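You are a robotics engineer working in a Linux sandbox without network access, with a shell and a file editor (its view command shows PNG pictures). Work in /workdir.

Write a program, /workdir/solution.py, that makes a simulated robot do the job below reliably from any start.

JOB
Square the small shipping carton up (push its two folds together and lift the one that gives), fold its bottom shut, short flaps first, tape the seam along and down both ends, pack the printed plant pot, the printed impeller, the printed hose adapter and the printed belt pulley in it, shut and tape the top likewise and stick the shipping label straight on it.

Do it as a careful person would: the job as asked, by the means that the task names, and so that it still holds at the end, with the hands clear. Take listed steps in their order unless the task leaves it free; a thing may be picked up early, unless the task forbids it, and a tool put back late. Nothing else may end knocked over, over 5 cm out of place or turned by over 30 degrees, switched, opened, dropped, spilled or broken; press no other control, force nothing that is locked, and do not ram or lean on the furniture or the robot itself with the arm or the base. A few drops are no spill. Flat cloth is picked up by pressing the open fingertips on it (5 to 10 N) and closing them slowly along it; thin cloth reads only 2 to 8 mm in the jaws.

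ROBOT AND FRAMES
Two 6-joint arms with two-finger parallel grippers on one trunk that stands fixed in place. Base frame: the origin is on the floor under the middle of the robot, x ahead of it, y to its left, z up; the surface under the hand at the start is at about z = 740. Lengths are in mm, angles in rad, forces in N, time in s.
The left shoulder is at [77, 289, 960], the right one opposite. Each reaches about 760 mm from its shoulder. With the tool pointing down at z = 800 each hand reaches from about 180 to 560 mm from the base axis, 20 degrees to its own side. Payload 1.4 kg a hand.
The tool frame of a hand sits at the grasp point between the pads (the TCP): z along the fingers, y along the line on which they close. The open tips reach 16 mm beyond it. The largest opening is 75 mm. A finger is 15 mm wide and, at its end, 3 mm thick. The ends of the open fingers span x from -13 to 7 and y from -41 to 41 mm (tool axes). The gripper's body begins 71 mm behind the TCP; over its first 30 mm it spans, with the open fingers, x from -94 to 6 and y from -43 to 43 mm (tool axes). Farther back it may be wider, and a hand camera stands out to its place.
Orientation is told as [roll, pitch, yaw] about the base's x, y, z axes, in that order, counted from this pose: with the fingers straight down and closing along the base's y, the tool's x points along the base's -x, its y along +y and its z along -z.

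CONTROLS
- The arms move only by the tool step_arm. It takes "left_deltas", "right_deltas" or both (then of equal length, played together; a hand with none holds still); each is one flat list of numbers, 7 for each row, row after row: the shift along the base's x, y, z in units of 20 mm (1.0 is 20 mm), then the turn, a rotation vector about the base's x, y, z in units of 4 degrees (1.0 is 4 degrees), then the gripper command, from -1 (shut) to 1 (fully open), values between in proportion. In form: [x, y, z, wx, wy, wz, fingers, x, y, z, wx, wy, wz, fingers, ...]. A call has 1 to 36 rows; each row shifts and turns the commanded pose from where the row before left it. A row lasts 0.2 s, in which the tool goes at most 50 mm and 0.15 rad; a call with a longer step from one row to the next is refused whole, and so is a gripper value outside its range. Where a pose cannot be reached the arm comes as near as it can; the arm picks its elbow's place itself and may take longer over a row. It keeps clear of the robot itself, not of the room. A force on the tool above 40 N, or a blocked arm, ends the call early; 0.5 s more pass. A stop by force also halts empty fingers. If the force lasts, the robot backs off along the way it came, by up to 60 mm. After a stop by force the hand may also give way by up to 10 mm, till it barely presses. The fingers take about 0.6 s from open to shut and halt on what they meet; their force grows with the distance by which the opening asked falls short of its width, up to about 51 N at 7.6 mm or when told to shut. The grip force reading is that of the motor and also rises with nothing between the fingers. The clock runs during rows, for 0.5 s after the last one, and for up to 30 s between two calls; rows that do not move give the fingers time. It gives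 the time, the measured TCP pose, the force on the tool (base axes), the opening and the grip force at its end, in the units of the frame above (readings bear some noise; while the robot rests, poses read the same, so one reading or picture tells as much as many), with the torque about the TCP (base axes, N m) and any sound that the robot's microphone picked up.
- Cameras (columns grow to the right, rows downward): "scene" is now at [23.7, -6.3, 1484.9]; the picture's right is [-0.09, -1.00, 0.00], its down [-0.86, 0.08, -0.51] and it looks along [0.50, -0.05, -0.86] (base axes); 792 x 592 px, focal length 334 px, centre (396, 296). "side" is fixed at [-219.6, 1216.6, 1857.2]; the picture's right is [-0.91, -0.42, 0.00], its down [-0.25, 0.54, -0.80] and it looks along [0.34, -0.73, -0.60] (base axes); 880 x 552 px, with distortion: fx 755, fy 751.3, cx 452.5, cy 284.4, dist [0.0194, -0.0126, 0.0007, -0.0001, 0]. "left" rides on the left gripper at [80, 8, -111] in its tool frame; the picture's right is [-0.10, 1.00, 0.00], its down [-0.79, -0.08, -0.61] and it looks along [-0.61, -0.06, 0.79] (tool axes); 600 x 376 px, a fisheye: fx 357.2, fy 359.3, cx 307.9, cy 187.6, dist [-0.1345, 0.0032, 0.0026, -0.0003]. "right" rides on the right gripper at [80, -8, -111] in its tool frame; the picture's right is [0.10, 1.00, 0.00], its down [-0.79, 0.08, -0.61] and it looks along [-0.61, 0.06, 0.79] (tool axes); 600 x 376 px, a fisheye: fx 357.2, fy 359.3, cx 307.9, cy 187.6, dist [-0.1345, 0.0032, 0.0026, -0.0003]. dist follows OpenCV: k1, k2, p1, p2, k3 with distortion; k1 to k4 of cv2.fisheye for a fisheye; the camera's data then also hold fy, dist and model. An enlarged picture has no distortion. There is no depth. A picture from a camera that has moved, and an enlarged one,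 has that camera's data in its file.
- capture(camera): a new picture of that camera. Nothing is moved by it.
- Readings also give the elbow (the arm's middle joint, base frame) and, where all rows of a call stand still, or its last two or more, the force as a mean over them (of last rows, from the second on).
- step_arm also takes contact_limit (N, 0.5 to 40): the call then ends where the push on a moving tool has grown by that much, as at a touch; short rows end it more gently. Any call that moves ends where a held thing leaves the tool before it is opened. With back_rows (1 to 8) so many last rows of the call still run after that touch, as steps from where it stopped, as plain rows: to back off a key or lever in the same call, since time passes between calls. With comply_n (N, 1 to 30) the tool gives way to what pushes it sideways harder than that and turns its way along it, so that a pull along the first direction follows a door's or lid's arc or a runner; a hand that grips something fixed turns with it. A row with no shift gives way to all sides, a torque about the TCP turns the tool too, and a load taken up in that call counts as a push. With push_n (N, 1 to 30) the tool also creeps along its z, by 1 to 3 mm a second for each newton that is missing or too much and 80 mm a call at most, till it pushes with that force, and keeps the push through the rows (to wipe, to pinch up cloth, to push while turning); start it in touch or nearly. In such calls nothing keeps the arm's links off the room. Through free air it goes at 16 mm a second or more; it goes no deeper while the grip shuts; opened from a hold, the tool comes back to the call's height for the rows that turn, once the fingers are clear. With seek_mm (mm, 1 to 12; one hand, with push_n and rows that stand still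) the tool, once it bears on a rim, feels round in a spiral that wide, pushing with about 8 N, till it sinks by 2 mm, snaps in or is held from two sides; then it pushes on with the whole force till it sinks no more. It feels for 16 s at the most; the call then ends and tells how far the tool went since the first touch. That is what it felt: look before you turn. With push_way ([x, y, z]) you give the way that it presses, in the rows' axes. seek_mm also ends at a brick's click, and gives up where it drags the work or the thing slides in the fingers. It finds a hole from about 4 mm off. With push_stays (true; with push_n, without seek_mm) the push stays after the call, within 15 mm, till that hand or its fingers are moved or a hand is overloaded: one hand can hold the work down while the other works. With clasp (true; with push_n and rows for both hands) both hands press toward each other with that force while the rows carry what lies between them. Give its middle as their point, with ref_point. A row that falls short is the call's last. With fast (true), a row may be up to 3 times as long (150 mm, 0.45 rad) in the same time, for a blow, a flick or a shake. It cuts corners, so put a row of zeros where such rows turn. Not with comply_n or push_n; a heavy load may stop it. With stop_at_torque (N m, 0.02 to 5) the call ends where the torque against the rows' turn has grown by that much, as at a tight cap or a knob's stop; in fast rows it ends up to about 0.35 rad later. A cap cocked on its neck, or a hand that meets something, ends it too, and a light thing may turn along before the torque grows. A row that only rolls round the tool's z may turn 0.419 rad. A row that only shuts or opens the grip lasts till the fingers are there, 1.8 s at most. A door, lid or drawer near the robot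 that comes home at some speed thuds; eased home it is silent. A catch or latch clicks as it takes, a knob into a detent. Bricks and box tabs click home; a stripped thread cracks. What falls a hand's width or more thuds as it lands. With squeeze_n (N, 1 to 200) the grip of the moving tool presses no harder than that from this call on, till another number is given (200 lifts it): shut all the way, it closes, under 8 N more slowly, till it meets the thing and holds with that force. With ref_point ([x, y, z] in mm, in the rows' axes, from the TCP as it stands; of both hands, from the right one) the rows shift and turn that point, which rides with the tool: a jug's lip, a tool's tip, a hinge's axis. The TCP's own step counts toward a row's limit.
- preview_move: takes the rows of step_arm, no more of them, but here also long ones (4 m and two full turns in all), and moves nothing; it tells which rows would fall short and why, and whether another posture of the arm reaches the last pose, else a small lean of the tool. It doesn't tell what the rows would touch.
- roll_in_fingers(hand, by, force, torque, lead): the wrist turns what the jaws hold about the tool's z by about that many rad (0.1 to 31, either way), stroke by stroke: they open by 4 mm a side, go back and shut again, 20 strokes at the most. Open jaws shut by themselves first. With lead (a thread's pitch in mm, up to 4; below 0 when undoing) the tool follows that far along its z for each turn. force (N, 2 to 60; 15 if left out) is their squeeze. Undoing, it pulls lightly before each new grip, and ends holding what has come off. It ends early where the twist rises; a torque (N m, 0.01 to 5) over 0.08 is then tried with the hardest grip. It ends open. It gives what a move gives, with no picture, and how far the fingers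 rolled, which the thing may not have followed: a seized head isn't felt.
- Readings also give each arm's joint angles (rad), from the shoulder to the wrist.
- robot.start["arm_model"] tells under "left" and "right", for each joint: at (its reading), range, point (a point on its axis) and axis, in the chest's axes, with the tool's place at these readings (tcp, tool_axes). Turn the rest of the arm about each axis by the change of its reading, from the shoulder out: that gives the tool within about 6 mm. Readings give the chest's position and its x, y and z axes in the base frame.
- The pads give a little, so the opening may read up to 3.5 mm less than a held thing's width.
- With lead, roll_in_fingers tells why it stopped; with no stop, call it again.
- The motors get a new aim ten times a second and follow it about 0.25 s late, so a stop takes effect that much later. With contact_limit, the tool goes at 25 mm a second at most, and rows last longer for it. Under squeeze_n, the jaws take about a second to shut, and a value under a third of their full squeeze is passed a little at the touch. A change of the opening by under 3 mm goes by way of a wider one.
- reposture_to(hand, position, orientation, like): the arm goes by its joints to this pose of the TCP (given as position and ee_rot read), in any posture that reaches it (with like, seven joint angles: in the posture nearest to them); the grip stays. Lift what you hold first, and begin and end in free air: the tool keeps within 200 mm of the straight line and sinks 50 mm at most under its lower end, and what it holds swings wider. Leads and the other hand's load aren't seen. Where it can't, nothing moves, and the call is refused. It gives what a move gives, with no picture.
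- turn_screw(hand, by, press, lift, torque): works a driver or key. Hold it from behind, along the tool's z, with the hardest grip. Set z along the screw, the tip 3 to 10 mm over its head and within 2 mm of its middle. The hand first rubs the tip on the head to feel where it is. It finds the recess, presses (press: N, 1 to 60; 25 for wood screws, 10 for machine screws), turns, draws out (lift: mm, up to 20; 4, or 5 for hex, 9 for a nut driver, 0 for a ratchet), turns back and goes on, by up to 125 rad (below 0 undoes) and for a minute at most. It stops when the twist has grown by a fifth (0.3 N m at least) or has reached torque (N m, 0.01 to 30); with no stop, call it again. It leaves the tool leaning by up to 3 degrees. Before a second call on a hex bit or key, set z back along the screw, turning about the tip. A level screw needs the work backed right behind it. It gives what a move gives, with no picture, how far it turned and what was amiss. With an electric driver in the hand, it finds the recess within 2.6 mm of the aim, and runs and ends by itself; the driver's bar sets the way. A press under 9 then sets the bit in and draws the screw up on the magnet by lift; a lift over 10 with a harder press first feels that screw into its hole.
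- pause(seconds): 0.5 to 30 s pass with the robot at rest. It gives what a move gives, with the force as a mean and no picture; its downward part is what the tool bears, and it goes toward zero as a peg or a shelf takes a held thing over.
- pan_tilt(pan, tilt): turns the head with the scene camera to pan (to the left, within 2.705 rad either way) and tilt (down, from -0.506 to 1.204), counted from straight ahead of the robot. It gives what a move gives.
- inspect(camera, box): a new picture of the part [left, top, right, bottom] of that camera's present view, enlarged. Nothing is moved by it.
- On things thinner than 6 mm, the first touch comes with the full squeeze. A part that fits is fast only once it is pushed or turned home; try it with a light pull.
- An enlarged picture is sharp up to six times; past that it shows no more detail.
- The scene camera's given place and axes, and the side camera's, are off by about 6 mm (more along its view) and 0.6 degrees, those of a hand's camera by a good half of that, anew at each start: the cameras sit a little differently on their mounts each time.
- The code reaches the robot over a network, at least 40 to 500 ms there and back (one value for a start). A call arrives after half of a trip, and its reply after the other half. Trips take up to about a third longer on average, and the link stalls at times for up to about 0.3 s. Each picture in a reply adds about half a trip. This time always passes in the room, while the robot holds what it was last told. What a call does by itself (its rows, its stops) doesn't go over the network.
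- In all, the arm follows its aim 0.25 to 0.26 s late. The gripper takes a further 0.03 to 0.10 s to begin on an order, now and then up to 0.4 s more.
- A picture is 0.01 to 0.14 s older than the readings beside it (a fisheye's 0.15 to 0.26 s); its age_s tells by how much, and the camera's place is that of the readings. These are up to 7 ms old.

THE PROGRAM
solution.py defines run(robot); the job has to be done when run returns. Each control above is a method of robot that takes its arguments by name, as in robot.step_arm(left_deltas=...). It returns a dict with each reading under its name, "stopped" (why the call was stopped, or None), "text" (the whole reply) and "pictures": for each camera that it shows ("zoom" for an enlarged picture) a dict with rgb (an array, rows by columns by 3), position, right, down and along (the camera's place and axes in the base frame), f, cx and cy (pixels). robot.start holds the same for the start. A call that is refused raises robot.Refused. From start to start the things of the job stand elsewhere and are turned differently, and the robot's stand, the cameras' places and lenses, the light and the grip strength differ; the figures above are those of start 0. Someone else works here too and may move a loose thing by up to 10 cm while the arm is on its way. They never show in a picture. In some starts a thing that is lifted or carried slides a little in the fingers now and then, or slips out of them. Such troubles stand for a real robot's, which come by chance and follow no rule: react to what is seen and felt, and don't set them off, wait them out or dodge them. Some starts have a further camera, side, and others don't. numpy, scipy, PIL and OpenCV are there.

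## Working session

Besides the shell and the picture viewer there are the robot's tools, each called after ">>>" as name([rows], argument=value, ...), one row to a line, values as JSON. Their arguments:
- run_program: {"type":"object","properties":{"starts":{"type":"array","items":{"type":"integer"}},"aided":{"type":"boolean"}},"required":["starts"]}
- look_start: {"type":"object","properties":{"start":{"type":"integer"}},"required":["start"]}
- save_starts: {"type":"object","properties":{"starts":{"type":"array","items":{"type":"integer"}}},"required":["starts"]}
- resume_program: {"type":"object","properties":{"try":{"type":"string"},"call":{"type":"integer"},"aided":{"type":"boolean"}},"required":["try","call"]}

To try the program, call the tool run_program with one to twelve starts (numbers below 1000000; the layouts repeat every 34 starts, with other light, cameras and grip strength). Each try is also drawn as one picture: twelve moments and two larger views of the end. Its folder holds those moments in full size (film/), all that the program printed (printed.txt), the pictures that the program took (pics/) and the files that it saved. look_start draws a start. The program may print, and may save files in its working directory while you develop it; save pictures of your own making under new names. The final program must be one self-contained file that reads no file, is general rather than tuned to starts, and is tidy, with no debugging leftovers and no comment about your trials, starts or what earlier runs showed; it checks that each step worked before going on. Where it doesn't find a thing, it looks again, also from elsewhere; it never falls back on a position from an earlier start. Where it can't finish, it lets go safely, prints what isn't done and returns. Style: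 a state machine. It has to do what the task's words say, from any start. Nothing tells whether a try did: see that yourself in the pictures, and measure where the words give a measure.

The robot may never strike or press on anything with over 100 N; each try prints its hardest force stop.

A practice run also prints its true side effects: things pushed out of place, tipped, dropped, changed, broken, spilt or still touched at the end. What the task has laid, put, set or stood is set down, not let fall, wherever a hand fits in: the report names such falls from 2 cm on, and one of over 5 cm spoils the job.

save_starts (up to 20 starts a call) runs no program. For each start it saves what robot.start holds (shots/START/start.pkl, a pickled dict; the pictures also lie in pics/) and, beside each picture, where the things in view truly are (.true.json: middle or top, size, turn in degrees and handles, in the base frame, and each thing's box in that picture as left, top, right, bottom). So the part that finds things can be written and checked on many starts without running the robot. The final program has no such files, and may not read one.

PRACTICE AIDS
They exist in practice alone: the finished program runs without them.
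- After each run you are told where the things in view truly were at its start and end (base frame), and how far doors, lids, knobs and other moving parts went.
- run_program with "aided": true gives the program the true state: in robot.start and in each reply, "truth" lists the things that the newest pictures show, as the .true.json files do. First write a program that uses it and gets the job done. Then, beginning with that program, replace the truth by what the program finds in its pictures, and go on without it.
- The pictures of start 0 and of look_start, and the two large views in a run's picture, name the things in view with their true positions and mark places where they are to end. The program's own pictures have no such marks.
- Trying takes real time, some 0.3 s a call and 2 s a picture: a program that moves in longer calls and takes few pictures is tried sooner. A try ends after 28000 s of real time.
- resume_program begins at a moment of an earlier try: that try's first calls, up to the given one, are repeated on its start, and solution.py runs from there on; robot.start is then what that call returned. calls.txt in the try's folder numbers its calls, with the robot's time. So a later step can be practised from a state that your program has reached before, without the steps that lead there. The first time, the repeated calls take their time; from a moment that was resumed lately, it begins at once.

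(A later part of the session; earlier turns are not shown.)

```bash
cd /workdir && ls && ls dev && cat mk lg lt && cat dev/lib0.py
```

```text
dev
lg
lt
mk
pics
runs
shots
solution.py
src
start0
view
dry.py
e1.py
e2.py
e3.py
e4.py
e5.py
e6.py
e7.py
e8.py
e8base.py
harness.py
kin0.py
lib0.py
mont.py
ortho.py
prev.py
s_clasp.py
s_far.py
s_gun.py
s_pinch.py
t_kin.py
truth0.py
#!/bin/bash
# mk experiment [try call]
cd /workdir
if [ -n "$2" ]; then R="('$(basename $(ls -d runs/$2*))',$3)"; else R=None; fi
(cat dev/lib0.py dev/$1.py; echo "RESUME=$R"; cat dev/harness.py) > solution.py; echo $R; date +%T; [ -z "$NODRY" ] && python3 dev/dry.py 8
#!/bin/bash
cd /workdir; d=$(ls -d runs/* | tail -1); echo $d $(date +%T); if grep -q "==== live" $d/log.txt; then sed -n '/==== live/,$p' $d/log.txt; else cat $d/log.txt; fi | tail -n ${1:-60} | cut -c1-260
#!/bin/bash
cd /workdir; ./lg 200 | grep -v carton: | awk '/^#/{if(l)print l; l=$1" "$3; for(i=4;i<=NF;i++) if($i=="e"||$i=="F") l=l" "$i" "$(i+1); if(/STOP/) l=l" STOP"; next} {sub(/^ +/," "); l=l $0} END{print l}' | cut -c1-200
import numpy as np, json, time, math, os
import cv2
from scipy.spatial.transform import Rotation as Ro
np.set_printoptions(precision=1,suppress=True,linewidth=170)
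import builtins
def print(*a):
    with open('log.txt','a') as f: builtins.print(*a,file=f)
def tip(p,R): return A(p)-16*R[:,2]
A=lambda *v: np.array(v[0] if len(v)==1 else v,float)
def unit(v): v=A(v); return v/np.linalg.norm(v)
def rot(axis,deg): return Ro.from_rotvec(unit(axis)*math.radians(deg)).as_matrix()
X,Y,Z=np.eye(3)
DOWN=np.diag([-1.,1,-1])
def frame(z,x=None,y=None):
    z=unit(z)
    if x is not None:
        x=unit(A(x)-z*(A(x)@z)); y=np.cross(z,x)
    else:
        y=unit(A(y)-z*(A(y)@z)); x=np.cross(y,z)
    return np.column_stack([x,y,z])
QLO=A(-2.583,-1.536,0.035,-1.536,0.035,-2.059); QHI=A(3.019,2.059,3.054,1.536,3.107,2.059)
L1=264.; L2=math.hypot(245,60); A2=math.atan2(60,245)
def ik(hand,p,R):
    s=1 if hand=='left' else -1
    w=p-166.3*R[:,2]-44*R[:,0]-A(60,300*s,960)
    az=math.atan2(w[1],w[0]); e=A(math.cos(az),math.sin(az),0); n=A(-e[1],e[0],0)
    z=R[:,2]; th=math.asin(max(-1,min(1,z@n))); pit=math.atan2(-z[2],z@e)
    if pit<-math.pi/2: pit+=2*math.pi
    r=w@e-20-74*math.cos(pit); h=w[2]+74*math.sin(pit); D=math.hypot(r,h)
    c=(D*D-L1*L1-L2*L2)/(2*L1*L2); b=math.acos(max(-1,min(1,c)))
    q2=math.atan2(r,h)-math.atan2(L2*math.sin(b),L1+L2*math.cos(b))
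    q3=b+A2
    q4=pit-(q2+q3-math.pi/2)
    x0=-(math.sin(pit)*e+math.cos(pit)*Z); y0=np.cross(z,x0)
    roll=math.atan2(R[:,0]@y0,R[:,0]@x0)
    return A(-s*az,q2,q3,q4,math.pi/2+s*th,-s*roll), L1+L2-D
def fk(hand,q):
    s=1 if hand=='left' else -1
    R=rot(Z,math.degrees(-s*q[0])); p=A(60,300*s,960)+R@A(20,0,0); pts=[p]
    R=R@rot(Y,math.degrees(q[1])); p=p+R@A(0,0,264); pts.append(p)
    R=R@rot(Y,math.degrees(q[2])-90); p=p+R@A(245,0,60); pts.append(p)
    R=R@rot(Y,math.degrees(q[3])); p=p+R@A(74,0,0); pts.append(p)
    R=R@rot(Z,s*(math.degrees(q[4])-90))@rot(X,-s*math.degrees(q[5]))
    return p+R@A(166.3,0,-44), R@np.array([[0,0,1.],[0,1,0],[-1,0,0]]), pts
def margin(hand,p,R):
    q,slack=ik(hand,p,R)
    return min((q-QLO).min(),(QHI-q).min(),slack/200)
def px(P,p):
    d=A(P)-p['position']; x,y,z=d@p['right'],d@p['down'],d@p['along']
    if p.get('model')=='fisheye':
        r=np.hypot(x,y); th=np.arctan2(r,z); k=p['dist']
        td=th*(1+k[0]*th**2+k[1]*th**4+k[2]*th**6+k[3]*th**8)
        return np.stack([p['cx']+p['f']*td*x/r,p['cy']+p['fy']*td*y/r],-1)
    return np.stack([p['cx']+p['f']*x/z,p['cy']+p.get('fy',p['f'])*y/z],-1)
def ray(uv,p):
    return unit(p['along']+(uv[0]-p['cx'])/p['f']*p['right']+(uv[1]-p['cy'])/p.get('fy',p['f'])*p['down'])
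def onz(uv,p,z):
    d=ray(uv,p); return p['position']+d*(z-p['position'][2])/d[2]
class Bot:
    def __init__(s,robot):
        s.r=robot; s.last=robot.start; s.n=0; s.cams=dict(robot.start.get('pictures',{}))
        s.cmd={h:s.pose(h) for h in ('left','right')}
        s.g={h:s.last[h+'_gripper_width']/37.5-1 for h in ('left','right')}
    def pose(s,h):
        return A(s.last[h+'_position']),Ro.from_euler('xyz',s.last[h+'_ee_rot']).as_matrix()@DOWN
    def log(s,tag='',only=None):
        o=f"#{s.r.n} [{s.last['time_s']:.0f}] {tag}"
        for h in ('left','right'):
            if only and h not in only: continue
            p,R=s.pose(h); cp,cR=s.cmd[h]; I=lambda v:','.join('%d'%round(x) for x in v)
            o+=f" | {h[0]} {I(p)} e {I(p-cp)} r {I(np.degrees(Ro.from_matrix(R@cR.T).as_rotvec()))} F {I(s.last[h+'_wrist_force'])} w{s.last[h+'_gripper_width']:.1f}"
        print(o, 'STOP '+str(s.last['stopped']) if s.last['stopped'] else '')
        for l in s.last['text'].split('\n'):
            k=l.split(':')[0]
            if l and not any(k.endswith(e) for e in ('time_s','_position','_ee_rot','_wrist_force','_torque','_width','_finger_force','angles','_elbow','chest position','chest axes','tilt','mean force','so far',"tool's z of")): print('     !',l)
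    def path(s,tag='',speed=25,turn=7,**kw):
        """left/right = list of (p,R,grip) way points, played together"""
        way={h:kw.pop(h) for h in ('left','right') if h in kw}
        K=len(next(iter(way.values()))); rows={h:[] for h in way}; cur={h:s.cmd[h] for h in way}; g=dict(s.g)
        for k in range(K):
            n=1; d={}
            for h in way:
                w=way[h][k]; p=cur[h][0] if w[0] is None else A(w[0]); R=cur[h][1] if w[1] is None else w[1]
                d[h]=(p-cur[h][0],np.degrees(Ro.from_matrix(R@cur[h][1].T).as_rotvec())); cur[h]=(p,R)
                if len(w)>2 and w[2] is not None: g[h]=w[2]
                n=max(n,math.ceil(np.linalg.norm(d[h][0])/speed),math.ceil(np.linalg.norm(d[h][1])/turn))
                m=margin(h,p,R)
                if m<0.01: print('   LOW MARGIN',h,p,round(m,3),np.degrees(ik(h,p,R)[0]))
            for h in way: rows[h]+=[[*(d[h][0]/n/20),*(d[h][1]/n/4),float(np.clip(g[h],-1,1))]]*n
        N=len(rows[h])
        if not s.r._old:
            P={k:s.pose(k) for k in s.cmd}; worst=(999,)
            for i in range(N):
                for k in way: r=A(rows[k][i]); P[k]=(P[k][0]+20*r[:3],Ro.from_rotvec(np.radians(4*r[3:6])).as_matrix()@P[k][1])
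                worst=min(worst,gap(spheres('left',*P['left']),spheres('right',*P['right'],getattr(s,'G',None)))+(i,N))
            if worst[0]<25: print('   GAP',worst)
        for i in range(0,N,36):
            s.last=s.r.step_arm(**{h+'_deltas':[float(v) for r in rows[h][i:i+36] for v in r] for h in way},**kw)
            if s.last['stopped']: break
        for h in way: s.cmd[h]=cur[h]
        s.g=g; s.log(tag,way)
        if 'out of reach' in s.last['text'] and 'live' in open('log.txt').read()+('' if RESUME else 'live'): raise SystemExit
        if s.last['stopped'] or 'out of reach' in s.last['text']:
            for h in way: s.cmd[h]=s.pose(h)
            if s.last['stopped'] and 'contact_limit' not in kw and not s.r._old: raise SystemExit
    def go(s,tag='',**kw):
        for h in ('left','right'):
            if h in kw: kw[h]=[kw[h]]
        s.path(tag,**kw)
    def save(s,p,name):
        s.n+=1
        cv2.imwrite(f'{s.n:02d}_{name}.png',p['rgb'][...,::-1])
        json.dump({k:(v.tolist() if hasattr(v,'tolist') else v) for k,v in p.items() if k!='rgb'},open(f'{s.n:02d}_{name}.json','w'))
    def cap(s,cam,name=None):
        r=s.r.capture(camera=cam); p=r['pictures'][cam]; s.cams[cam]=p; s.truth={t['name']:t for t in r.get('truth',[])}
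        s.save(p,name or cam); return p
    def zoom(s,cam,P,half,name):
        if cam not in s.cams: s.cap(cam)
        p=s.cams[cam]; u,v=px(P,p); h=half*p['f']/np.linalg.norm(A(P)-p['position']); H,W=p['rgb'].shape[:2]
        h=min(h,W/2); hv=h*H/W; u=min(max(u,h),W-h); v=min(max(v,hv),H-hv)
        r=s.r.inspect(camera=cam,box=[int(u-h),int(v-hv),int(u+h),int(v+hv)]); p=r['pictures']['zoom']; s.truth={t['name']:t for t in r.get('truth',[])}
        s.save(p,name); return p
    def carton(s):
        print('   carton:',' '.join(f"{''.join(w[0] for w in n[22:].replace(' flap','').split())}={t.get('now',(t.get('centre'),t.get('yaw'),t.get('tilt')))}".replace('.0','') for n,t in sorted(s.truth.items()) if 'carton' in n and 'inside' not in n))
def jac(hand,q):
    p,R,_=fk(hand,q); J=np.zeros((6,6))
    for i in range(6):
        d=np.zeros(6); d[i]=1e-5; p2,R2,_=fk(hand,q+d)
        J[:3,i]=(p2-p)/1e-2; J[3:,i]=Ro.from_matrix(R2@R.T).as_rotvec()/1e-5
    return J
KJ=A(80,80,80,10,10,10)
def loaded(h,p,R,F,at=None):
    """commanded pose with which the tool at (p,R) exerts F at point at"""
    q=ik(h,p,R)[0]; J=jac(h,q); T=np.cross((A(at)-p)/1000,F) if at is not None else np.zeros(3)
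    p2,R2,_=fk(h,q+J.T@np.r_[F,T]/KJ); return p2,R2
def tips(b,h):
    p,R=b.pose(h); return p+16*R[:,2]
def jway(h,a,b_,n):
    qa,qb=[np.clip(ik(h,*w[:2])[0],QLO,QHI) for w in (a,b_)]; out=[]
    ea,eb=a[0]-fk(h,qa)[0],b_[0]-fk(h,qb)[0]
    for s in np.arange(1,n+1)/n:
        p,R,_=fk(h,qa+(qb-qa)*s); out.append((p+ea+(eb-ea)*s,R)+tuple(b_[2:]))
    out[-1]=b_; return out
def swing(s,tag='',speed=40,turn=8,**kw):
    way={h:kw.pop(h) for h in ('left','right') if h in kw}
    way={h:w if isinstance(w,list) else [w] for h,w in way.items()}; cur=dict(s.cmd); out={h:[] for h in way}
    for k in range(len(next(iter(way.values())))):
        n=1
        for h in way:
            w=[cur[h]]+jway(h,cur[h],way[h][k],12)
            n=max(n,max(np.linalg.norm(a[0]-c[0]) for a,c in zip(w,w[1:]))*12/speed,max(np.degrees(Ro.from_matrix(a[1]@c[1].T).magnitude()) for a,c in zip(w,w[1:]))*12/turn)
        for h in way: out[h]+=jway(h,cur[h],way[h][k],math.ceil(n*1.05)); cur[h]=way[h][k]
    s.path(tag,speed=speed,turn=turn,**out,**kw)
Bot.swing=swing
def seq(l): return {h:[w[h] for w in l] for h in l[0]}
def loads(h,p,R,*Fs):
    q=ik(h,p,R)[0]; J=jac(h,q); W=sum(np.r_[F,np.cross((A(at)-p)/1000,F)] for F,at in Fs)
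    p0=fk(h,q)[0]; p2,R2,_=fk(h,q+J.T@W/KJ); return p2+p-p0,R2
def compl(h,p,R,at):
    J=jac(h,ik(h,p,R)[0]); r=(A(at)-p)/1000
    Jp=J[:3]+np.cross(J[3:].T,r).T
    return Jp@np.diag(1/KJ)@Jp.T*1000
def force(b,h,at=None):
    """force that the tool exerts, from how far the joints are off their command"""
    p,R=b.pose(h); q=ik(h,p,R)[0]; qc=ik(h,*b.cmd[h])[0]; at=p+16*R[:,2] if at is None else at
    J=jac(h,q); Jp=J[:3]+np.cross(J[3:].T,(A(at)-p)/1000).T; w=A(1,.6,.6,4,4,4)
    return np.linalg.lstsq(Jp.T*w[:,None],KJ*(qc-q)*w,rcond=None)[0]
def box(b):
    T=b.truth; N='small shipping carton'; t=T[N]; u=rot(Z,t['yaw'])@X; v=np.cross(Z,u); c=A(*t['centre'][:2],0)
    i=A(*T[N+' inside']['top'][:2],0); sg=np.sign((i-c)@v)
    return c+77*sg*v,u,v
def chain(a,b,r,n): return [(*(A(a)+(A(b)-A(a))*k),r) for k in np.linspace(0,1,n)]
HAND=A(chain((-44,0,-166),(-44,0,-105),32,3)+[(x,y,-86,24) for x in (-75,-44,-12) for y in (-24,24)]+chain((10,0,-110),(62,0,-112),10,4)+[(80,0,-113,22)]
  +[(-10,0,-45,22),(-45,0,-48,20),(-8,0,-18,15),(0,0,6,9)])
GUN=A(chain((-140,-17,0),(-30,-17,0),19,6)+[(35+26*math.cos(a),8+26*math.sin(a),0,36) for a in np.arange(6)*1.047]+[(100,-20,0,30),(138,-45,-14,18),(138,-45,14,18)])
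def spheres(h,p,R,G=None):
    q=ik(h,p,R)[0]; _,_,(j2,j3,j4,j5)=fk(h,q); s=1 if h=='left' else -1
    e=rot(Z,math.degrees(-s*q[0])); F=e@rot(Y,math.degrees(q[1]+q[2])-90); W=F@rot(Y,math.degrees(q[3]))
    S=chain(j2,j3,42,6)+chain(j3+F@A(50,0,60),j4,38,6)+[(*((j4+j5)/2),42),(*j5,40),(*(j5+50*W[:,2]),36)]
    L=HAND if G is None else np.vstack([HAND,np.c_[(GUN[:,:3]-G[0])@G[1],GUN[:,3]]])
    return np.vstack([A(S),np.c_[p+L[:,:3]@R.T,L[:,3]]])
def gap(a,b):
    D=np.linalg.norm(a[:,None,:3]-b[None,:,:3],axis=2)-a[:,None,3]-b[None,:,3]; i,j=np.unravel_index(D.argmin(),D.shape); return round(D.min()),int(i),int(j)
```

```bash
cd /workdir && cat dev/e7.py && echo ------------- && diff dev/e7.py dev/e8base.py; cat dev/e8.py; echo -------; cat dev/harness.py
```

```text
def run(robot):
    b=Bot(robot)
    b.go('away',left=(A(300,300,960),DOWN),right=(A(300,-300,960),DOWN))
    b.cap('scene'); t=b.truth['small shipping carton']
    c=A(t['centre'][0],t['centre'][1],0); u=rot(Z,t['yaw'])@X; v=np.cross(Z,u); M=np.column_stack([u,v,Z])
    P=lambda a,z,d=0: c+a*u+d*v+z*Z
    RL=frame(.5*v+.15*u-.85*Z,x=-u); RR=frame(.1*v-.3*u-.9*Z,x=-v)
    def L(a,z,d,F=(0,0,0)): return loaded('left',tip(P(a,z,d),RL),RL,A(F),P(a,z,d))
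    def Rr(a,z,d,F=(0,0,0)): return loaded('right',tip(P(a,z,d),RR),RR,A(F),P(a,z,d))
    def look(): b.zoom('scene',P(30,800),300,'z'); b.carton()
    b.go('over',left=L(20,860,-150)+(-1,),right=Rr(280,860,-30)+(-1,))
    b.go('down',left=L(20,760,-150),right=Rr(280,760,-30))
    b.go('touch',left=L(20,734,-145),right=Rr(275,735,-30),speed=8)
    zl=tips(b,'left')[2]; zr=tips(b,'right')[2]; print(zl,zr)
    b.go('up',left=L(20,zl+6,-145),right=Rr(275,zr+2,-30),speed=8)
    b.go('in',left=L(20,zl+6,-117),speed=5)
    b.go('pin',left=L(20,zl+3,-116,-10*Z),speed=5)
    b.go('push',right=Rr(262,zr+2,-25,-3*u),speed=5)
    def arc(a):
        r=math.radians(a); off=min(20,a*.5)
        return Rr(112+(150-off)*math.cos(r),743+(150-off)*math.sin(r),-25,-2*u)
    b.path('arc',right=[arc(a) for a in (5,10,20,35,50,70,90)],speed=8); look()
    RR=frame(.1*v-.55*u-.8*Z,x=-v)
    for top in (110,125,140,150):
        b.path('arc',right=[arc(a) for a in range(90,top+1,10)]+[arc(top)],speed=10); look()
        b.path('back',right=[arc(a) for a in range(top-10,30 if top<130 else 50,-15)],speed=15); look()
        b.path('arc',right=[arc(a) for a in (60,75,90)],speed=15)
    b.path('off',left=[L(20,790,-150),(A(300,300,960),DOWN)],right=[Rr(200,930,-50),Rr(200,950,-150)])
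    b.cap('scene'); b.carton(); t=b.truth['small shipping carton']
    c=A(t['centre'][0],t['centre'][1],0); u=rot(Z,t['yaw'])@X; v=np.cross(Z,u)
    def clasp(h,c,u,s,gap,F,beta=62,th0=25,axle=(-10,15)):
        sg=1 if h=='left' else -1; v=np.cross(Z,u); n=-sg*u
        w=math.cos(math.radians(th0))*v-math.sin(math.radians(th0))*Z
        z=math.cos(math.radians(beta))*w-math.sin(math.radians(beta))*n
        R=rot(-u,90*s)@frame(z,x=-n)
        P=c+(113+gap)*n+rot(-u,90*s)@(axle[0]*v+axle[1]*Z)
        return loaded(h,tip(P,R),R,-F*n,P)+(.6,)
    def both(c,u,s,gap,F): return {h:clasp(h,c,u,s,gap,F) for h in ('left','right')}
    def seq(l): return {h:[w[h] for w in l] for h in ('left','right')}
    b.go('pre',**both(c+930*Z,u,0,45,0))
    b.go('down',**both(c+818*Z,u,0,25,0))
    b.go('squeeze',**both(c+818*Z,u,0,-2,5),speed=6); look()
    u1=-Y; c1=A(420,0,0)
    def hz(s): a=math.radians(90*s); return 740+77*math.cos(a)+127*math.sin(a)
    b.path('turn',**seq([both(c+(c1-c)*s+(hz(s)+20)*Z,unit(u+(u1-u)*s),s,-2,5) for s in (0,.17,.33,.5)]),speed=12,turn=5); look()
    b.path('turn',**seq([both(c+(c1-c)*s+(hz(s)+20)*Z,unit(u+(u1-u)*s),s,-2,5) for s in (.67,.83,1)]),speed=12,turn=5); look()
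    b.go('set',**both(c1+866*Z,u1,1,-2,5),speed=5); look()
    b.go('let',**both(c1+866*Z,u1,1,30,0),speed=10); look()
    T=b.truth; N='small shipping carton'
    l,r=A(T[N+' left wall']['centre']),A(T[N+' right wall']['centre']); c=(l+r)/2; c[2]=0; u=unit(r-l); v=np.cross(Z,u); print(c,u)
    def sf(h,ang,r=55,gap=0,F=1.5,tilt=30):
        n=(-1 if h=='left' else 1)*u; a=math.radians(ang); d=math.cos(a)*Z-math.sin(a)*n; m=math.cos(a)*n+math.sin(a)*Z
        R=frame(-math.cos(math.radians(tilt))*Z-math.sin(math.radians(tilt))*n,x=n)
        P=c+108.5*n+913*Z+r*d+(6+gap)*m
        return loaded(h,tip(P,R),R,-F*m,P)+(-1,)
    def bs(*a,**k): return {h:sf(h,*a,**k) for h in ('left','right')}
    def lk(): b.zoom('scene',c+880*Z,260,'z'); b.carton()
    b.go('out',**both(c1+880*Z,u1,1,70,0))
    b.swing('pre',**bs(0,gap=60,F=0,tilt=50))
    for top in (60,90,120,150):
        b.path('fold',**seq([bs(a,tilt=max(25,50-a/3)) for a in range(0 if top==60 else top-90,top+1,15)]),speed=10); lk()
        b.path('back',**seq([bs(a,F=0,tilt=max(25,50-a/3)) for a in range(top-15,top-91,-15) if a>=0]),speed=15); lk()
    b.path('fold',**seq([bs(a,tilt=25) for a in range(75,151,15)]),speed=10); lk(); b.r.pause(seconds=15); lk()
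    b.path('back',**seq([bs(a,F=0,tilt=25) for a in range(135,59,-15)]),speed=15); lk()
    b.path('fold',**seq([bs(a,r=48,F=4,tilt=min(25,8+(165-a)/3)) for a in range(75,166,15)]),speed=10); lk()
    b.path('back',**seq([bs(a,r=48,F=0,tilt=min(25,8+(165-a)/3)) for a in range(150,59,-15)]),speed=15); lk()
    b.path('up',**seq([bs(30,gap=40,F=0,tilt=45)]))
    H=921; AWAY=(A(230,-430,1000),DOWN,1)
    def pinch(c,t,sg,a,back=0,F=0,g=None,psi=62,r=50,s=80,dz=0):
        o=sg*np.cross(t,Z); a=math.radians(a); d=math.cos(a)*Z-math.sin(a)*o; ps=math.radians(psi)
        R=frame(-math.sin(ps)*t-math.cos(ps)*d,x=-math.sin(ps)*d+math.cos(ps)*t)
        return loads('left',c+(917+dz)*Z+74.5*o+r*d+s*t-back*R[:,2],R,(-F*Z,c+30*t))+(g,)
    c,u,v=box(b); t=-u
    b.swing('pre',left=pinch(c,t,1,0,90,g=.3),right=AWAY); lk()
    b.go('in',left=pinch(c,t,1,0),speed=15); b.cap('left')
    b.go('grip',left=(None,None,-1)); lk()
    c1=A(450,-70,0); t1=rot(Z,120)@X
    b.path('turn',left=[pinch(c+(c1-c)*k,unit(t+(t1-t)*k),1,0,F=-1 if k<1 else 0,dz=4 if k<1 else 0) for k in (0,.3,.6,.99,1)],speed=10,turn=3); c=c1; t=t1; lk()
    n=np.cross(t,Z)
    def push(a,F=7,gap=0,r=58,s=-25):
        tl=math.radians(55-a/3); a=math.radians(a); d=math.cos(a)*Z+math.sin(a)*n; m=-math.cos(a)*n+math.sin(a)*Z
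        R=frame(-math.cos(tl)*Z+math.sin(tl)*n,x=-n); P=c+917*Z-74.5*n+r*d+(4+gap)*m+s*t
        return P,R,-F*m
    def duo(a,F,gap=0):
        P,R,f=push(a,F,gap); p,RL,_=pinch(c,t,1,0)
        p,RL=pinch0
        return dict(right=loads('right',tip(P,R),R,(f,P))+(-1,),left=loads('left',p,RL,(-(f@n)*n,P),(-5*Z,c+30*t))+(-1,))
    pinch0=pinch(c,t,1,0)[:2]
    b.swing('pre',right=duo(0,0,50)['right'])
    b.go('touch',**duo(0,0),speed=10)
    b.path('push',**seq([duo(a,7) for a in (0,10,20,30)]),speed=8,turn=4); lk()
    b.path('push',**seq([duo(a,7) for a in (40,50,60)]),speed=8,turn=4); lk()
    b.path('push',**seq([duo(a,7) for a in (70,80)]+[duo(90,11)]),speed=8,turn=4); lk()
    b.path('roll',left=[pinch(c,t,1,a,F=5) for a in (0,12,25,40)],speed=8,turn=4); lk()
    b.path('roll',left=[pinch(c,t,1,a,F=5) for a in (52,65,76)],speed=8,turn=4); lk(); b.r.pause(seconds=4)
    b.path('back',left=[pinch(c,t,1,60,F=3),pinch(c,t,1,45)],speed=8,turn=4)
    b.go('open',left=(None,None,-.4))
    b.go('out',left=pinch(c,t,1,45,80),speed=15); lk()
    RH=frame(-math.cos(math.radians(27))*Z-math.sin(math.radians(27))*t,x=-Z)
    def hold(z,F,g,s=70,d=0,Fs=()): P=c+s*t+z*Z+d*n; return loads('left',tip(P,RH),RH,(-F*Z,P),*Fs)+(g,)
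    b.swing('hold',left=hold(1000,0,.6,130,10))
    b.path('hold',left=[hold(995,0,.6,d=12),hold(965,0,.6,d=12)]); lk()
    b.path('hold',left=[hold(955,5,.6,d=8),hold(945,7,.6,d=3),hold(935,8,.4),hold(H+2,11,.15)],speed=6); lk()
    P,R,f=push(90,0)
    b.go('hand over',left=hold(H+2,20,.15),right=(tip(P,R)+4*Z,R),speed=8)
    b.go('up',right=(tip(P,R)+60*Z-40*n,R)); lk()
    b.swing('away',right=AWAY); lk()
    b.cap('scene'); g=b.truth.get('red tape gun',dict(centre=[555,-353],yaw=-5)); print(g)
    O=A(*g['centre'][:2],769); Rg=rot(Z,g['yaw'])
    def grasp(al,flip,gx): return A(gx,-17,-4),frame(A(math.sin(math.radians(al)),0,-math.cos(math.radians(al))),y=(0,-1 if flip else 1,0))
    def at(O,Rg,G,g=None): return O+Rg@G[0],Rg@G[1],g
    G=grasp(0,0,-80)
    b.swing('over',right=at(O+110*Z,Rg,G,.5))
    b.go('down',right=at(O,Rg,G),speed=15)
    b.go('grip',right=(None,None,-1))
    b.go('lift',right=at(O+75*Z,Rg,G),speed=10); b.zoom('scene',O,260,'z'); print(b.truth.get('red tape gun'))
    O=A(500,-380,769); Rg=rot(Z,-85)
    b.go('turn',right=at(O+75*Z,Rg,G))
    b.go('set',right=at(O,Rg,G),speed=6)
    b.go('open',right=(None,None,.5))
    b.go('up',right=at(O+110*Z,Rg,G))
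    b.swing('away',right=(A(230,-430,1000),DOWN,1))
    b.zoom('scene',O,260,'z'); g=b.truth.get('red tape gun',dict(centre=O,yaw=-85)); print(g); g=g if abs(g['yaw']+85)<30 else dict(centre=O,yaw=-85); O=A(*g['centre'][:2],769); Rg=rot(Z,g['yaw'])
    G=grasp(10,1,-42)
    b.swing('over',right=at(O+110*Z,Rg,G,.5))
    b.go('down',right=at(O,Rg,G),speed=15)
    b.go('grip',right=(None,None,-1))
    b.go('lift',right=at(O+150*Z,Rg,G),speed=12); b.zoom('scene',O,260,'z'); print(b.truth.get('red tape gun'))
    c=A(454,-69,0)
    def gun(s,h,lam,F=(0,0,0),d=0):
        l=math.radians(lam); gx=-math.cos(l)*Z-math.sin(l)*t; gy=-math.cos(l)*t+math.sin(l)*Z
        Rg=np.column_stack([gx,gy,np.cross(gx,gy)]); P=c+s*t+(H+h)*Z+d*n; O=P-Rg@A(142,-51,0); p,R,_=at(O,Rg,G)
        return loads('right',p,R,(5.5*Z,O+Rg@A(25,-5,-3)),(A(F),P))
    b.swing('raise',right=gun(-180,0,-15)); b.zoom('scene',c+950*Z-100*t,260,'z'); print(b.truth.get('red tape gun'),c,t); b.cap('side')
-------------
134a135,142
>     c=A(451.5,-71,0)
>     def rl():
>         p,R=b.pose('right'); Rg=R@G[1].T; P=p-Rg@G[0]+Rg@A(142,-51,0); return A((P-c)@t,(P-c)@n,P[2]-H)
>     def st(tag,w,pic=True,**k):
>         b.path(tag,right=w,**k); P=rl(); s=''
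>         if pic:
>             b.zoom('scene',c+(P[0]-20)*t+(H+P[2]-10)*Z,110,'z')
>         print('     roller',P,s)
def run(robot):
    b=Bot(robot)
    b.go('away',left=(A(300,300,960),DOWN),right=(A(300,-300,960),DOWN))
    b.cap('scene'); t=b.truth['small shipping carton']
    c=A(t['centre'][0],t['centre'][1],0); u=rot(Z,t['yaw'])@X; v=np.cross(Z,u); M=np.column_stack([u,v,Z])
    P=lambda a,z,d=0: c+a*u+d*v+z*Z
    RL=frame(.5*v+.15*u-.85*Z,x=-u); RR=frame(.1*v-.3*u-.9*Z,x=-v)
    def L(a,z,d,F=(0,0,0)): return loaded('left',tip(P(a,z,d),RL),RL,A(F),P(a,z,d))
    def Rr(a,z,d,F=(0,0,0)): return loaded('right',tip(P(a,z,d),RR),RR,A(F),P(a,z,d))
    def look(): b.zoom('scene',P(30,800),300,'z'); b.carton()
    b.go('over',left=L(20,860,-150)+(-1,),right=Rr(280,860,-30)+(-1,))
    b.go('down',left=L(20,760,-150),right=Rr(280,760,-30))
    b.go('touch',left=L(20,734,-145),right=Rr(275,735,-30),speed=8)
    zl=tips(b,'left')[2]; zr=tips(b,'right')[2]; print(zl,zr)
    b.go('up',left=L(20,zl+6,-145),right=Rr(275,zr+2,-30),speed=8)
    b.go('in',left=L(20,zl+6,-117),speed=5)
    b.go('pin',left=L(20,zl+3,-116,-10*Z),speed=5)
    b.go('push',right=Rr(262,zr+2,-25,-3*u),speed=5)
    def arc(a):
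        r=math.radians(a); off=min(20,a*.5)
        return Rr(112+(150-off)*math.cos(r),743+(150-off)*math.sin(r),-25,-2*u)
    b.path('arc',right=[arc(a) for a in (5,10,20,35,50,70,90)],speed=8); look()
    RR=frame(.1*v-.55*u-.8*Z,x=-v)
    for top in (110,125,140,150):
        b.path('arc',right=[arc(a) for a in range(90,top+1,10)]+[arc(top)],speed=10); look()
        b.path('back',right=[arc(a) for a in range(top-10,30 if top<130 else 50,-15)],speed=15); look()
        b.path('arc',right=[arc(a) for a in (60,75,90)],speed=15)
    b.path('off',left=[L(20,790,-150),(A(300,300,960),DOWN)],right=[Rr(200,930,-50),Rr(200,950,-150)])
    b.cap('scene'); b.carton(); t=b.truth['small shipping carton']
    c=A(t['centre'][0],t['centre'][1],0); u=rot(Z,t['yaw'])@X; v=np.cross(Z,u)
    def clasp(h,c,u,s,gap,F,beta=62,th0=25,axle=(-10,15)):
        sg=1 if h=='left' else -1; v=np.cross(Z,u); n=-sg*u
        w=math.cos(math.radians(th0))*v-math.sin(math.radians(th0))*Z
        z=math.cos(math.radians(beta))*w-math.sin(math.radians(beta))*n
        R=rot(-u,90*s)@frame(z,x=-n)
        P=c+(113+gap)*n+rot(-u,90*s)@(axle[0]*v+axle[1]*Z)
        return loaded(h,tip(P,R),R,-F*n,P)+(.6,)
    def both(c,u,s,gap,F): return {h:clasp(h,c,u,s,gap,F) for h in ('left','right')}
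    def seq(l): return {h:[w[h] for w in l] for h in ('left','right')}
    b.go('pre',**both(c+930*Z,u,0,45,0))
    b.go('down',**both(c+818*Z,u,0,25,0))
    b.go('squeeze',**both(c+818*Z,u,0,-2,5),speed=6); look()
    u1=-Y; c1=A(420,0,0)
    def hz(s): a=math.radians(90*s); return 740+77*math.cos(a)+127*math.sin(a)
    b.path('turn',**seq([both(c+(c1-c)*s+(hz(s)+20)*Z,unit(u+(u1-u)*s),s,-2,5) for s in (0,.17,.33,.5)]),speed=12,turn=5); look()
    b.path('turn',**seq([both(c+(c1-c)*s+(hz(s)+20)*Z,unit(u+(u1-u)*s),s,-2,5) for s in (.67,.83,1)]),speed=12,turn=5); look()
    b.go('set',**both(c1+866*Z,u1,1,-2,5),speed=5); look()
    b.go('let',**both(c1+866*Z,u1,1,30,0),speed=10); look()
    T=b.truth; N='small shipping carton'
    l,r=A(T[N+' left wall']['centre']),A(T[N+' right wall']['centre']); c=(l+r)/2; c[2]=0; u=unit(r-l); v=np.cross(Z,u); print(c,u)
    def sf(h,ang,r=55,gap=0,F=1.5,tilt=30):
        n=(-1 if h=='left' else 1)*u; a=math.radians(ang); d=math.cos(a)*Z-math.sin(a)*n; m=math.cos(a)*n+math.sin(a)*Z
        R=frame(-math.cos(math.radians(tilt))*Z-math.sin(math.radians(tilt))*n,x=n)
        P=c+108.5*n+913*Z+r*d+(6+gap)*m
        return loaded(h,tip(P,R),R,-F*m,P)+(-1,)
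    def bs(*a,**k): return {h:sf(h,*a,**k) for h in ('left','right')}
    def lk(): b.zoom('scene',c+880*Z,260,'z'); b.carton()
    b.go('out',**both(c1+880*Z,u1,1,70,0))
    b.swing('pre',**bs(0,gap=60,F=0,tilt=50))
    for top in (60,90,120,150):
        b.path('fold',**seq([bs(a,tilt=max(25,50-a/3)) for a in range(0 if top==60 else top-90,top+1,15)]),speed=10); lk()
        b.path('back',**seq([bs(a,F=0,tilt=max(25,50-a/3)) for a in range(top-15,top-91,-15) if a>=0]),speed=15); lk()
    b.path('fold',**seq([bs(a,tilt=25) for a in range(75,151,15)]),speed=10); lk(); b.r.pause(seconds=15); lk()
    b.path('back',**seq([bs(a,F=0,tilt=25) for a in range(135,59,-15)]),speed=15); lk()
    b.path('fold',**seq([bs(a,r=48,F=4,tilt=min(25,8+(165-a)/3)) for a in range(75,166,15)]),speed=10); lk()
    b.path('back',**seq([bs(a,r=48,F=0,tilt=min(25,8+(165-a)/3)) for a in range(150,59,-15)]),speed=15); lk()
    b.path('up',**seq([bs(30,gap=40,F=0,tilt=45)]))
    H=921; AWAY=(A(230,-430,1000),DOWN,1)
    def pinch(c,t,sg,a,back=0,F=0,g=None,psi=62,r=50,s=80,dz=0):
        o=sg*np.cross(t,Z); a=math.radians(a); d=math.cos(a)*Z-math.sin(a)*o; ps=math.radians(psi)
        R=frame(-math.sin(ps)*t-math.cos(ps)*d,x=-math.sin(ps)*d+math.cos(ps)*t)
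        return loads('left',c+(917+dz)*Z+74.5*o+r*d+s*t-back*R[:,2],R,(-F*Z,c+30*t))+(g,)
    c,u,v=box(b); t=-u
    b.swing('pre',left=pinch(c,t,1,0,90,g=.3),right=AWAY); lk()
    b.go('in',left=pinch(c,t,1,0),speed=15); b.cap('left')
    b.go('grip',left=(None,None,-1)); lk()
    c1=A(450,-70,0); t1=rot(Z,120)@X
    b.path('turn',left=[pinch(c+(c1-c)*k,unit(t+(t1-t)*k),1,0,F=-1 if k<1 else 0,dz=4 if k<1 else 0) for k in (0,.3,.6,.99,1)],speed=10,turn=3); c=c1; t=t1; lk()
    n=np.cross(t,Z)
    def push(a,F=7,gap=0,r=58,s=-25):
        tl=math.radians(55-a/3); a=math.radians(a); d=math.cos(a)*Z+math.sin(a)*n; m=-math.cos(a)*n+math.sin(a)*Z
        R=frame(-math.cos(tl)*Z+math.sin(tl)*n,x=-n); P=c+917*Z-74.5*n+r*d+(4+gap)*m+s*t
        return P,R,-F*m
    def duo(a,F,gap=0):
        P,R,f=push(a,F,gap); p,RL,_=pinch(c,t,1,0)
        p,RL=pinch0
        return dict(right=loads('right',tip(P,R),R,(f,P))+(-1,),left=loads('left',p,RL,(-(f@n)*n,P),(-5*Z,c+30*t))+(-1,))
    pinch0=pinch(c,t,1,0)[:2]
    b.swing('pre',right=duo(0,0,50)['right'])
    b.go('touch',**duo(0,0),speed=10)
    b.path('push',**seq([duo(a,7) for a in (0,10,20,30)]),speed=8,turn=4); lk()
    b.path('push',**seq([duo(a,7) for a in (40,50,60)]),speed=8,turn=4); lk()
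    b.path('push',**seq([duo(a,7) for a in (70,80)]+[duo(90,11)]),speed=8,turn=4); lk()
    b.path('roll',left=[pinch(c,t,1,a,F=5) for a in (0,12,25,40)],speed=8,turn=4); lk()
    b.path('roll',left=[pinch(c,t,1,a,F=5) for a in (52,65,76)],speed=8,turn=4); lk(); b.r.pause(seconds=4)
    b.path('back',left=[pinch(c,t,1,60,F=3),pinch(c,t,1,45)],speed=8,turn=4)
    b.go('open',left=(None,None,-.4))
    b.go('out',left=pinch(c,t,1,45,80),speed=15); lk()
    RH=frame(-math.cos(math.radians(27))*Z-math.sin(math.radians(27))*t,x=-Z)
    def hold(z,F,g,s=70,d=0,Fs=()): P=c+s*t+z*Z+d*n; return loads('left',tip(P,RH),RH,(-F*Z,P),*Fs)+(g,)
    b.swing('hold',left=hold(1000,0,.6,130,10))
    b.path('hold',left=[hold(995,0,.6,d=12),hold(965,0,.6,d=12)]); lk()
    b.path('hold',left=[hold(955,5,.6,d=8),hold(945,7,.6,d=3),hold(935,8,.4),hold(H+2,11,.15)],speed=6); lk()
    P,R,f=push(90,0)
    b.go('hand over',left=hold(H+2,20,.15),right=(tip(P,R)+4*Z,R),speed=8)
    b.go('up',right=(tip(P,R)+60*Z-40*n,R)); lk()
    b.swing('away',right=AWAY); lk()
    b.cap('scene'); g=b.truth.get('red tape gun',dict(centre=[555,-353],yaw=-5)); print(g)
    O=A(*g['centre'][:2],769); Rg=rot(Z,g['yaw'])
    def grasp(al,flip,gx): return A(gx,-17,-4),frame(A(math.sin(math.radians(al)),0,-math.cos(math.radians(al))),y=(0,-1 if flip else 1,0))
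    def at(O,Rg,G,g=None): return O+Rg@G[0],Rg@G[1],g
    G=grasp(0,0,-80)
    b.swing('over',right=at(O+110*Z,Rg,G,.5))
    b.go('down',right=at(O,Rg,G),speed=15)
    b.go('grip',right=(None,None,-1))
    b.go('lift',right=at(O+75*Z,Rg,G),speed=10); b.zoom('scene',O,260,'z'); print(b.truth.get('red tape gun'))
    O=A(500,-380,769); Rg=rot(Z,-85)
    b.go('turn',right=at(O+75*Z,Rg,G))
    b.go('set',right=at(O,Rg,G),speed=6)
    b.go('open',right=(None,None,.5))
    b.go('up',right=at(O+110*Z,Rg,G))
    b.swing('away',right=(A(230,-430,1000),DOWN,1))
    b.zoom('scene',O,260,'z'); g=b.truth.get('red tape gun',dict(centre=O,yaw=-85)); print(g); g=g if abs(g['yaw']+85)<30 else dict(centre=O,yaw=-85); O=A(*g['centre'][:2],769); Rg=rot(Z,g['yaw'])
    G=grasp(10,1,-42)
    b.swing('over',right=at(O+110*Z,Rg,G,.5))
    b.go('down',right=at(O,Rg,G),speed=15)
    b.go('grip',right=(None,None,-1))
    b.go('lift',right=at(O+150*Z,Rg,G),speed=12); b.zoom('scene',O,260,'z'); print(b.truth.get('red tape gun'))
    c=A(454,-69,0)
    def gun(s,h,lam,F=(0,0,0),d=0):
        l=math.radians(lam); gx=-math.cos(l)*Z-math.sin(l)*t; gy=-math.cos(l)*t+math.sin(l)*Z
        Rg=np.column_stack([gx,gy,np.cross(gx,gy)]); P=c+s*t+(H+h)*Z+d*n; O=P-Rg@A(142,-51,0); p,R,_=at(O,Rg,G)
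        return loads('right',p,R,(5.5*Z,O+Rg@A(25,-5,-3)),(A(F),P))
    b.swing('raise',right=gun(-180,0,-15)); b.zoom('scene',c+950*Z-100*t,260,'z'); print(b.truth.get('red tape gun'),c,t); b.cap('side')
    c=A(451.5,-71,0)
    def rl():
        p,R=b.pose('right'); Rg=R@G[1].T; P=p-Rg@G[0]+Rg@A(142,-51,0); return A((P-c)@t,(P-c)@n,P[2]-H)
    def st(tag,w,pic=True,**k):
        b.path(tag,right=w,**k); P=rl(); s=''
        if pic:
            b.zoom('scene',c+(P[0]-20)*t+(H+P[2]-10)*Z,110,'z')
        print('     roller',P,s)
    b.G=G; F=6.5
    g=lambda s,h,lam,F=0*Z: gun(s,h,lam,F,d=-5)
    st('near',[g(-145,-48,-15)],pic=False)
    b.go('press',right=g(-124,-48,-15,F*t),left=hold(H+2,20,.15,Fs=[(-4*t,c+70*t+H*Z)]),speed=5)
    st('roll',[g(-124,-16,-15,F*t)],speed=5,pic=False)
    b.go('off',right=g(-134,-16,-15),left=hold(H+2,20,.15),speed=6)
    st('hop',[g(-134,20,-15),g(-103,20,-15),g(-103,7,-15)],speed=8,pic=False)
    st('press',[g(-103,7,-15,-F*Z)],speed=5)
    st('roll',[g(-40,7,-15,-F*Z)],speed=6)
    b.path('let go',left=[hold(H+2,0,.15),hold(H+70,0,.15,110)],speed=10); lk()
    b.swing('park',left=(A(330,430,1000),frame(A(.3,0,-1),x=-X)))
    st('unload',[g(-40,7,-15),g(-40,25,-15)],speed=6); b.carton()
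    st('roll',[g(-35,7,-15),g(-35,7,-15,-F*Z),g(30,7,0,-F*Z),g(98,7,15,-F*Z)],speed=6); b.carton()
    st('tilt',[g(98,7,15),g(100,25,15),g(135,20,50),g(140,-12,50)],speed=8)
    w=-Y; RF=frame(-math.cos(math.radians(50))*Z+math.sin(math.radians(50))*w,x=-w)
    def far(back,F=0,Ft=0): P=c+60*t+55*n+H*Z; return loads('left',tip(P,RF)-back*RF[:,2],RF,(-F*Z+Ft*t,P))+(-1,)
    b.swing('over',left=[far(150)]); b.go('down',left=far(20)); b.go('hold',left=far(0,13),speed=8)
    b.go('press',right=g(124,-14,50,-F*t),left=far(0,13,3),speed=5)
    st('roll',[g(124,-55,50,-F*t)],speed=5); b.carton()
    b.go('off',right=g(140,-50,50),left=far(0,13),speed=6)
    b.path('up',left=[far(0),far(150)],speed=15); b.swing('park',left=(A(330,430,1000),frame(A(.3,0,-1),x=-X)))
    st('cut',[g(150,-20,50),g(160,60,30)],speed=10,pic=False)
    b.swing('away',right=g(-180,60,-15)); lk(); b.cap('side'); b.zoom('side',c+880*Z,160,'z')
-------

# ---- development harness: records calls, replays them on resume
import pickle as _pk
class _Rec:
    def __init__(s,robot,resume):
        s._r=robot; s.Refused=robot.Refused; s._f=open('rec.pkl','wb'); s._old=[]; s.n=0
        if resume:
            f=open('/workdir/runs/%s/rec.pkl'%resume[0],'rb')
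            s._old=[_pk.load(f) for _ in range(resume[1]+1)]
            s.start=s._take('start',{})
        else:
            s.start=robot.start; s._put('start',{},robot.start)
    def _put(s,name,kw,rep):
        if isinstance(rep,dict):
            rep=dict(rep); rep['pictures']={c:{**p,'rgb':cv2.imencode('.png',p['rgb'],[cv2.IMWRITE_PNG_COMPRESSION,1])[1]} for c,p in rep.get('pictures',{}).items()}
        _pk.dump((name,kw,rep),s._f); s._f.flush()
    def _take(s,name,kw):
        n,k,rep=s._old.pop(0); _pk.dump((n,k,rep),s._f); s._f.flush()
        assert n==name,('replay differs',s.n,n,name)
        if not s._old: print('==== live from call',s.n)
        if not isinstance(rep,dict): raise s.Refused(rep)
        rep=dict(rep); rep['pictures']={c:{**p,'rgb':cv2.imdecode(p['rgb'],cv2.IMREAD_UNCHANGED)} for c,p in rep['pictures'].items()}
        return rep
    def __getattr__(s,name):
        def f(**kw):
            s.n+=1
            if s._old: return s._take(name,kw)
            try: rep=getattr(s._r,name)(**kw)
            except s.Refused as e: s._put(name,kw,str(e)); raise
            s._put(name,kw,rep); return rep
        return f
_run=run
def run(robot):
    try: _run(_Rec(robot,RESUME))
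    except SystemExit: print('ABORTED')
    except Exception:
        import traceback; print(traceback.format_exc())
```

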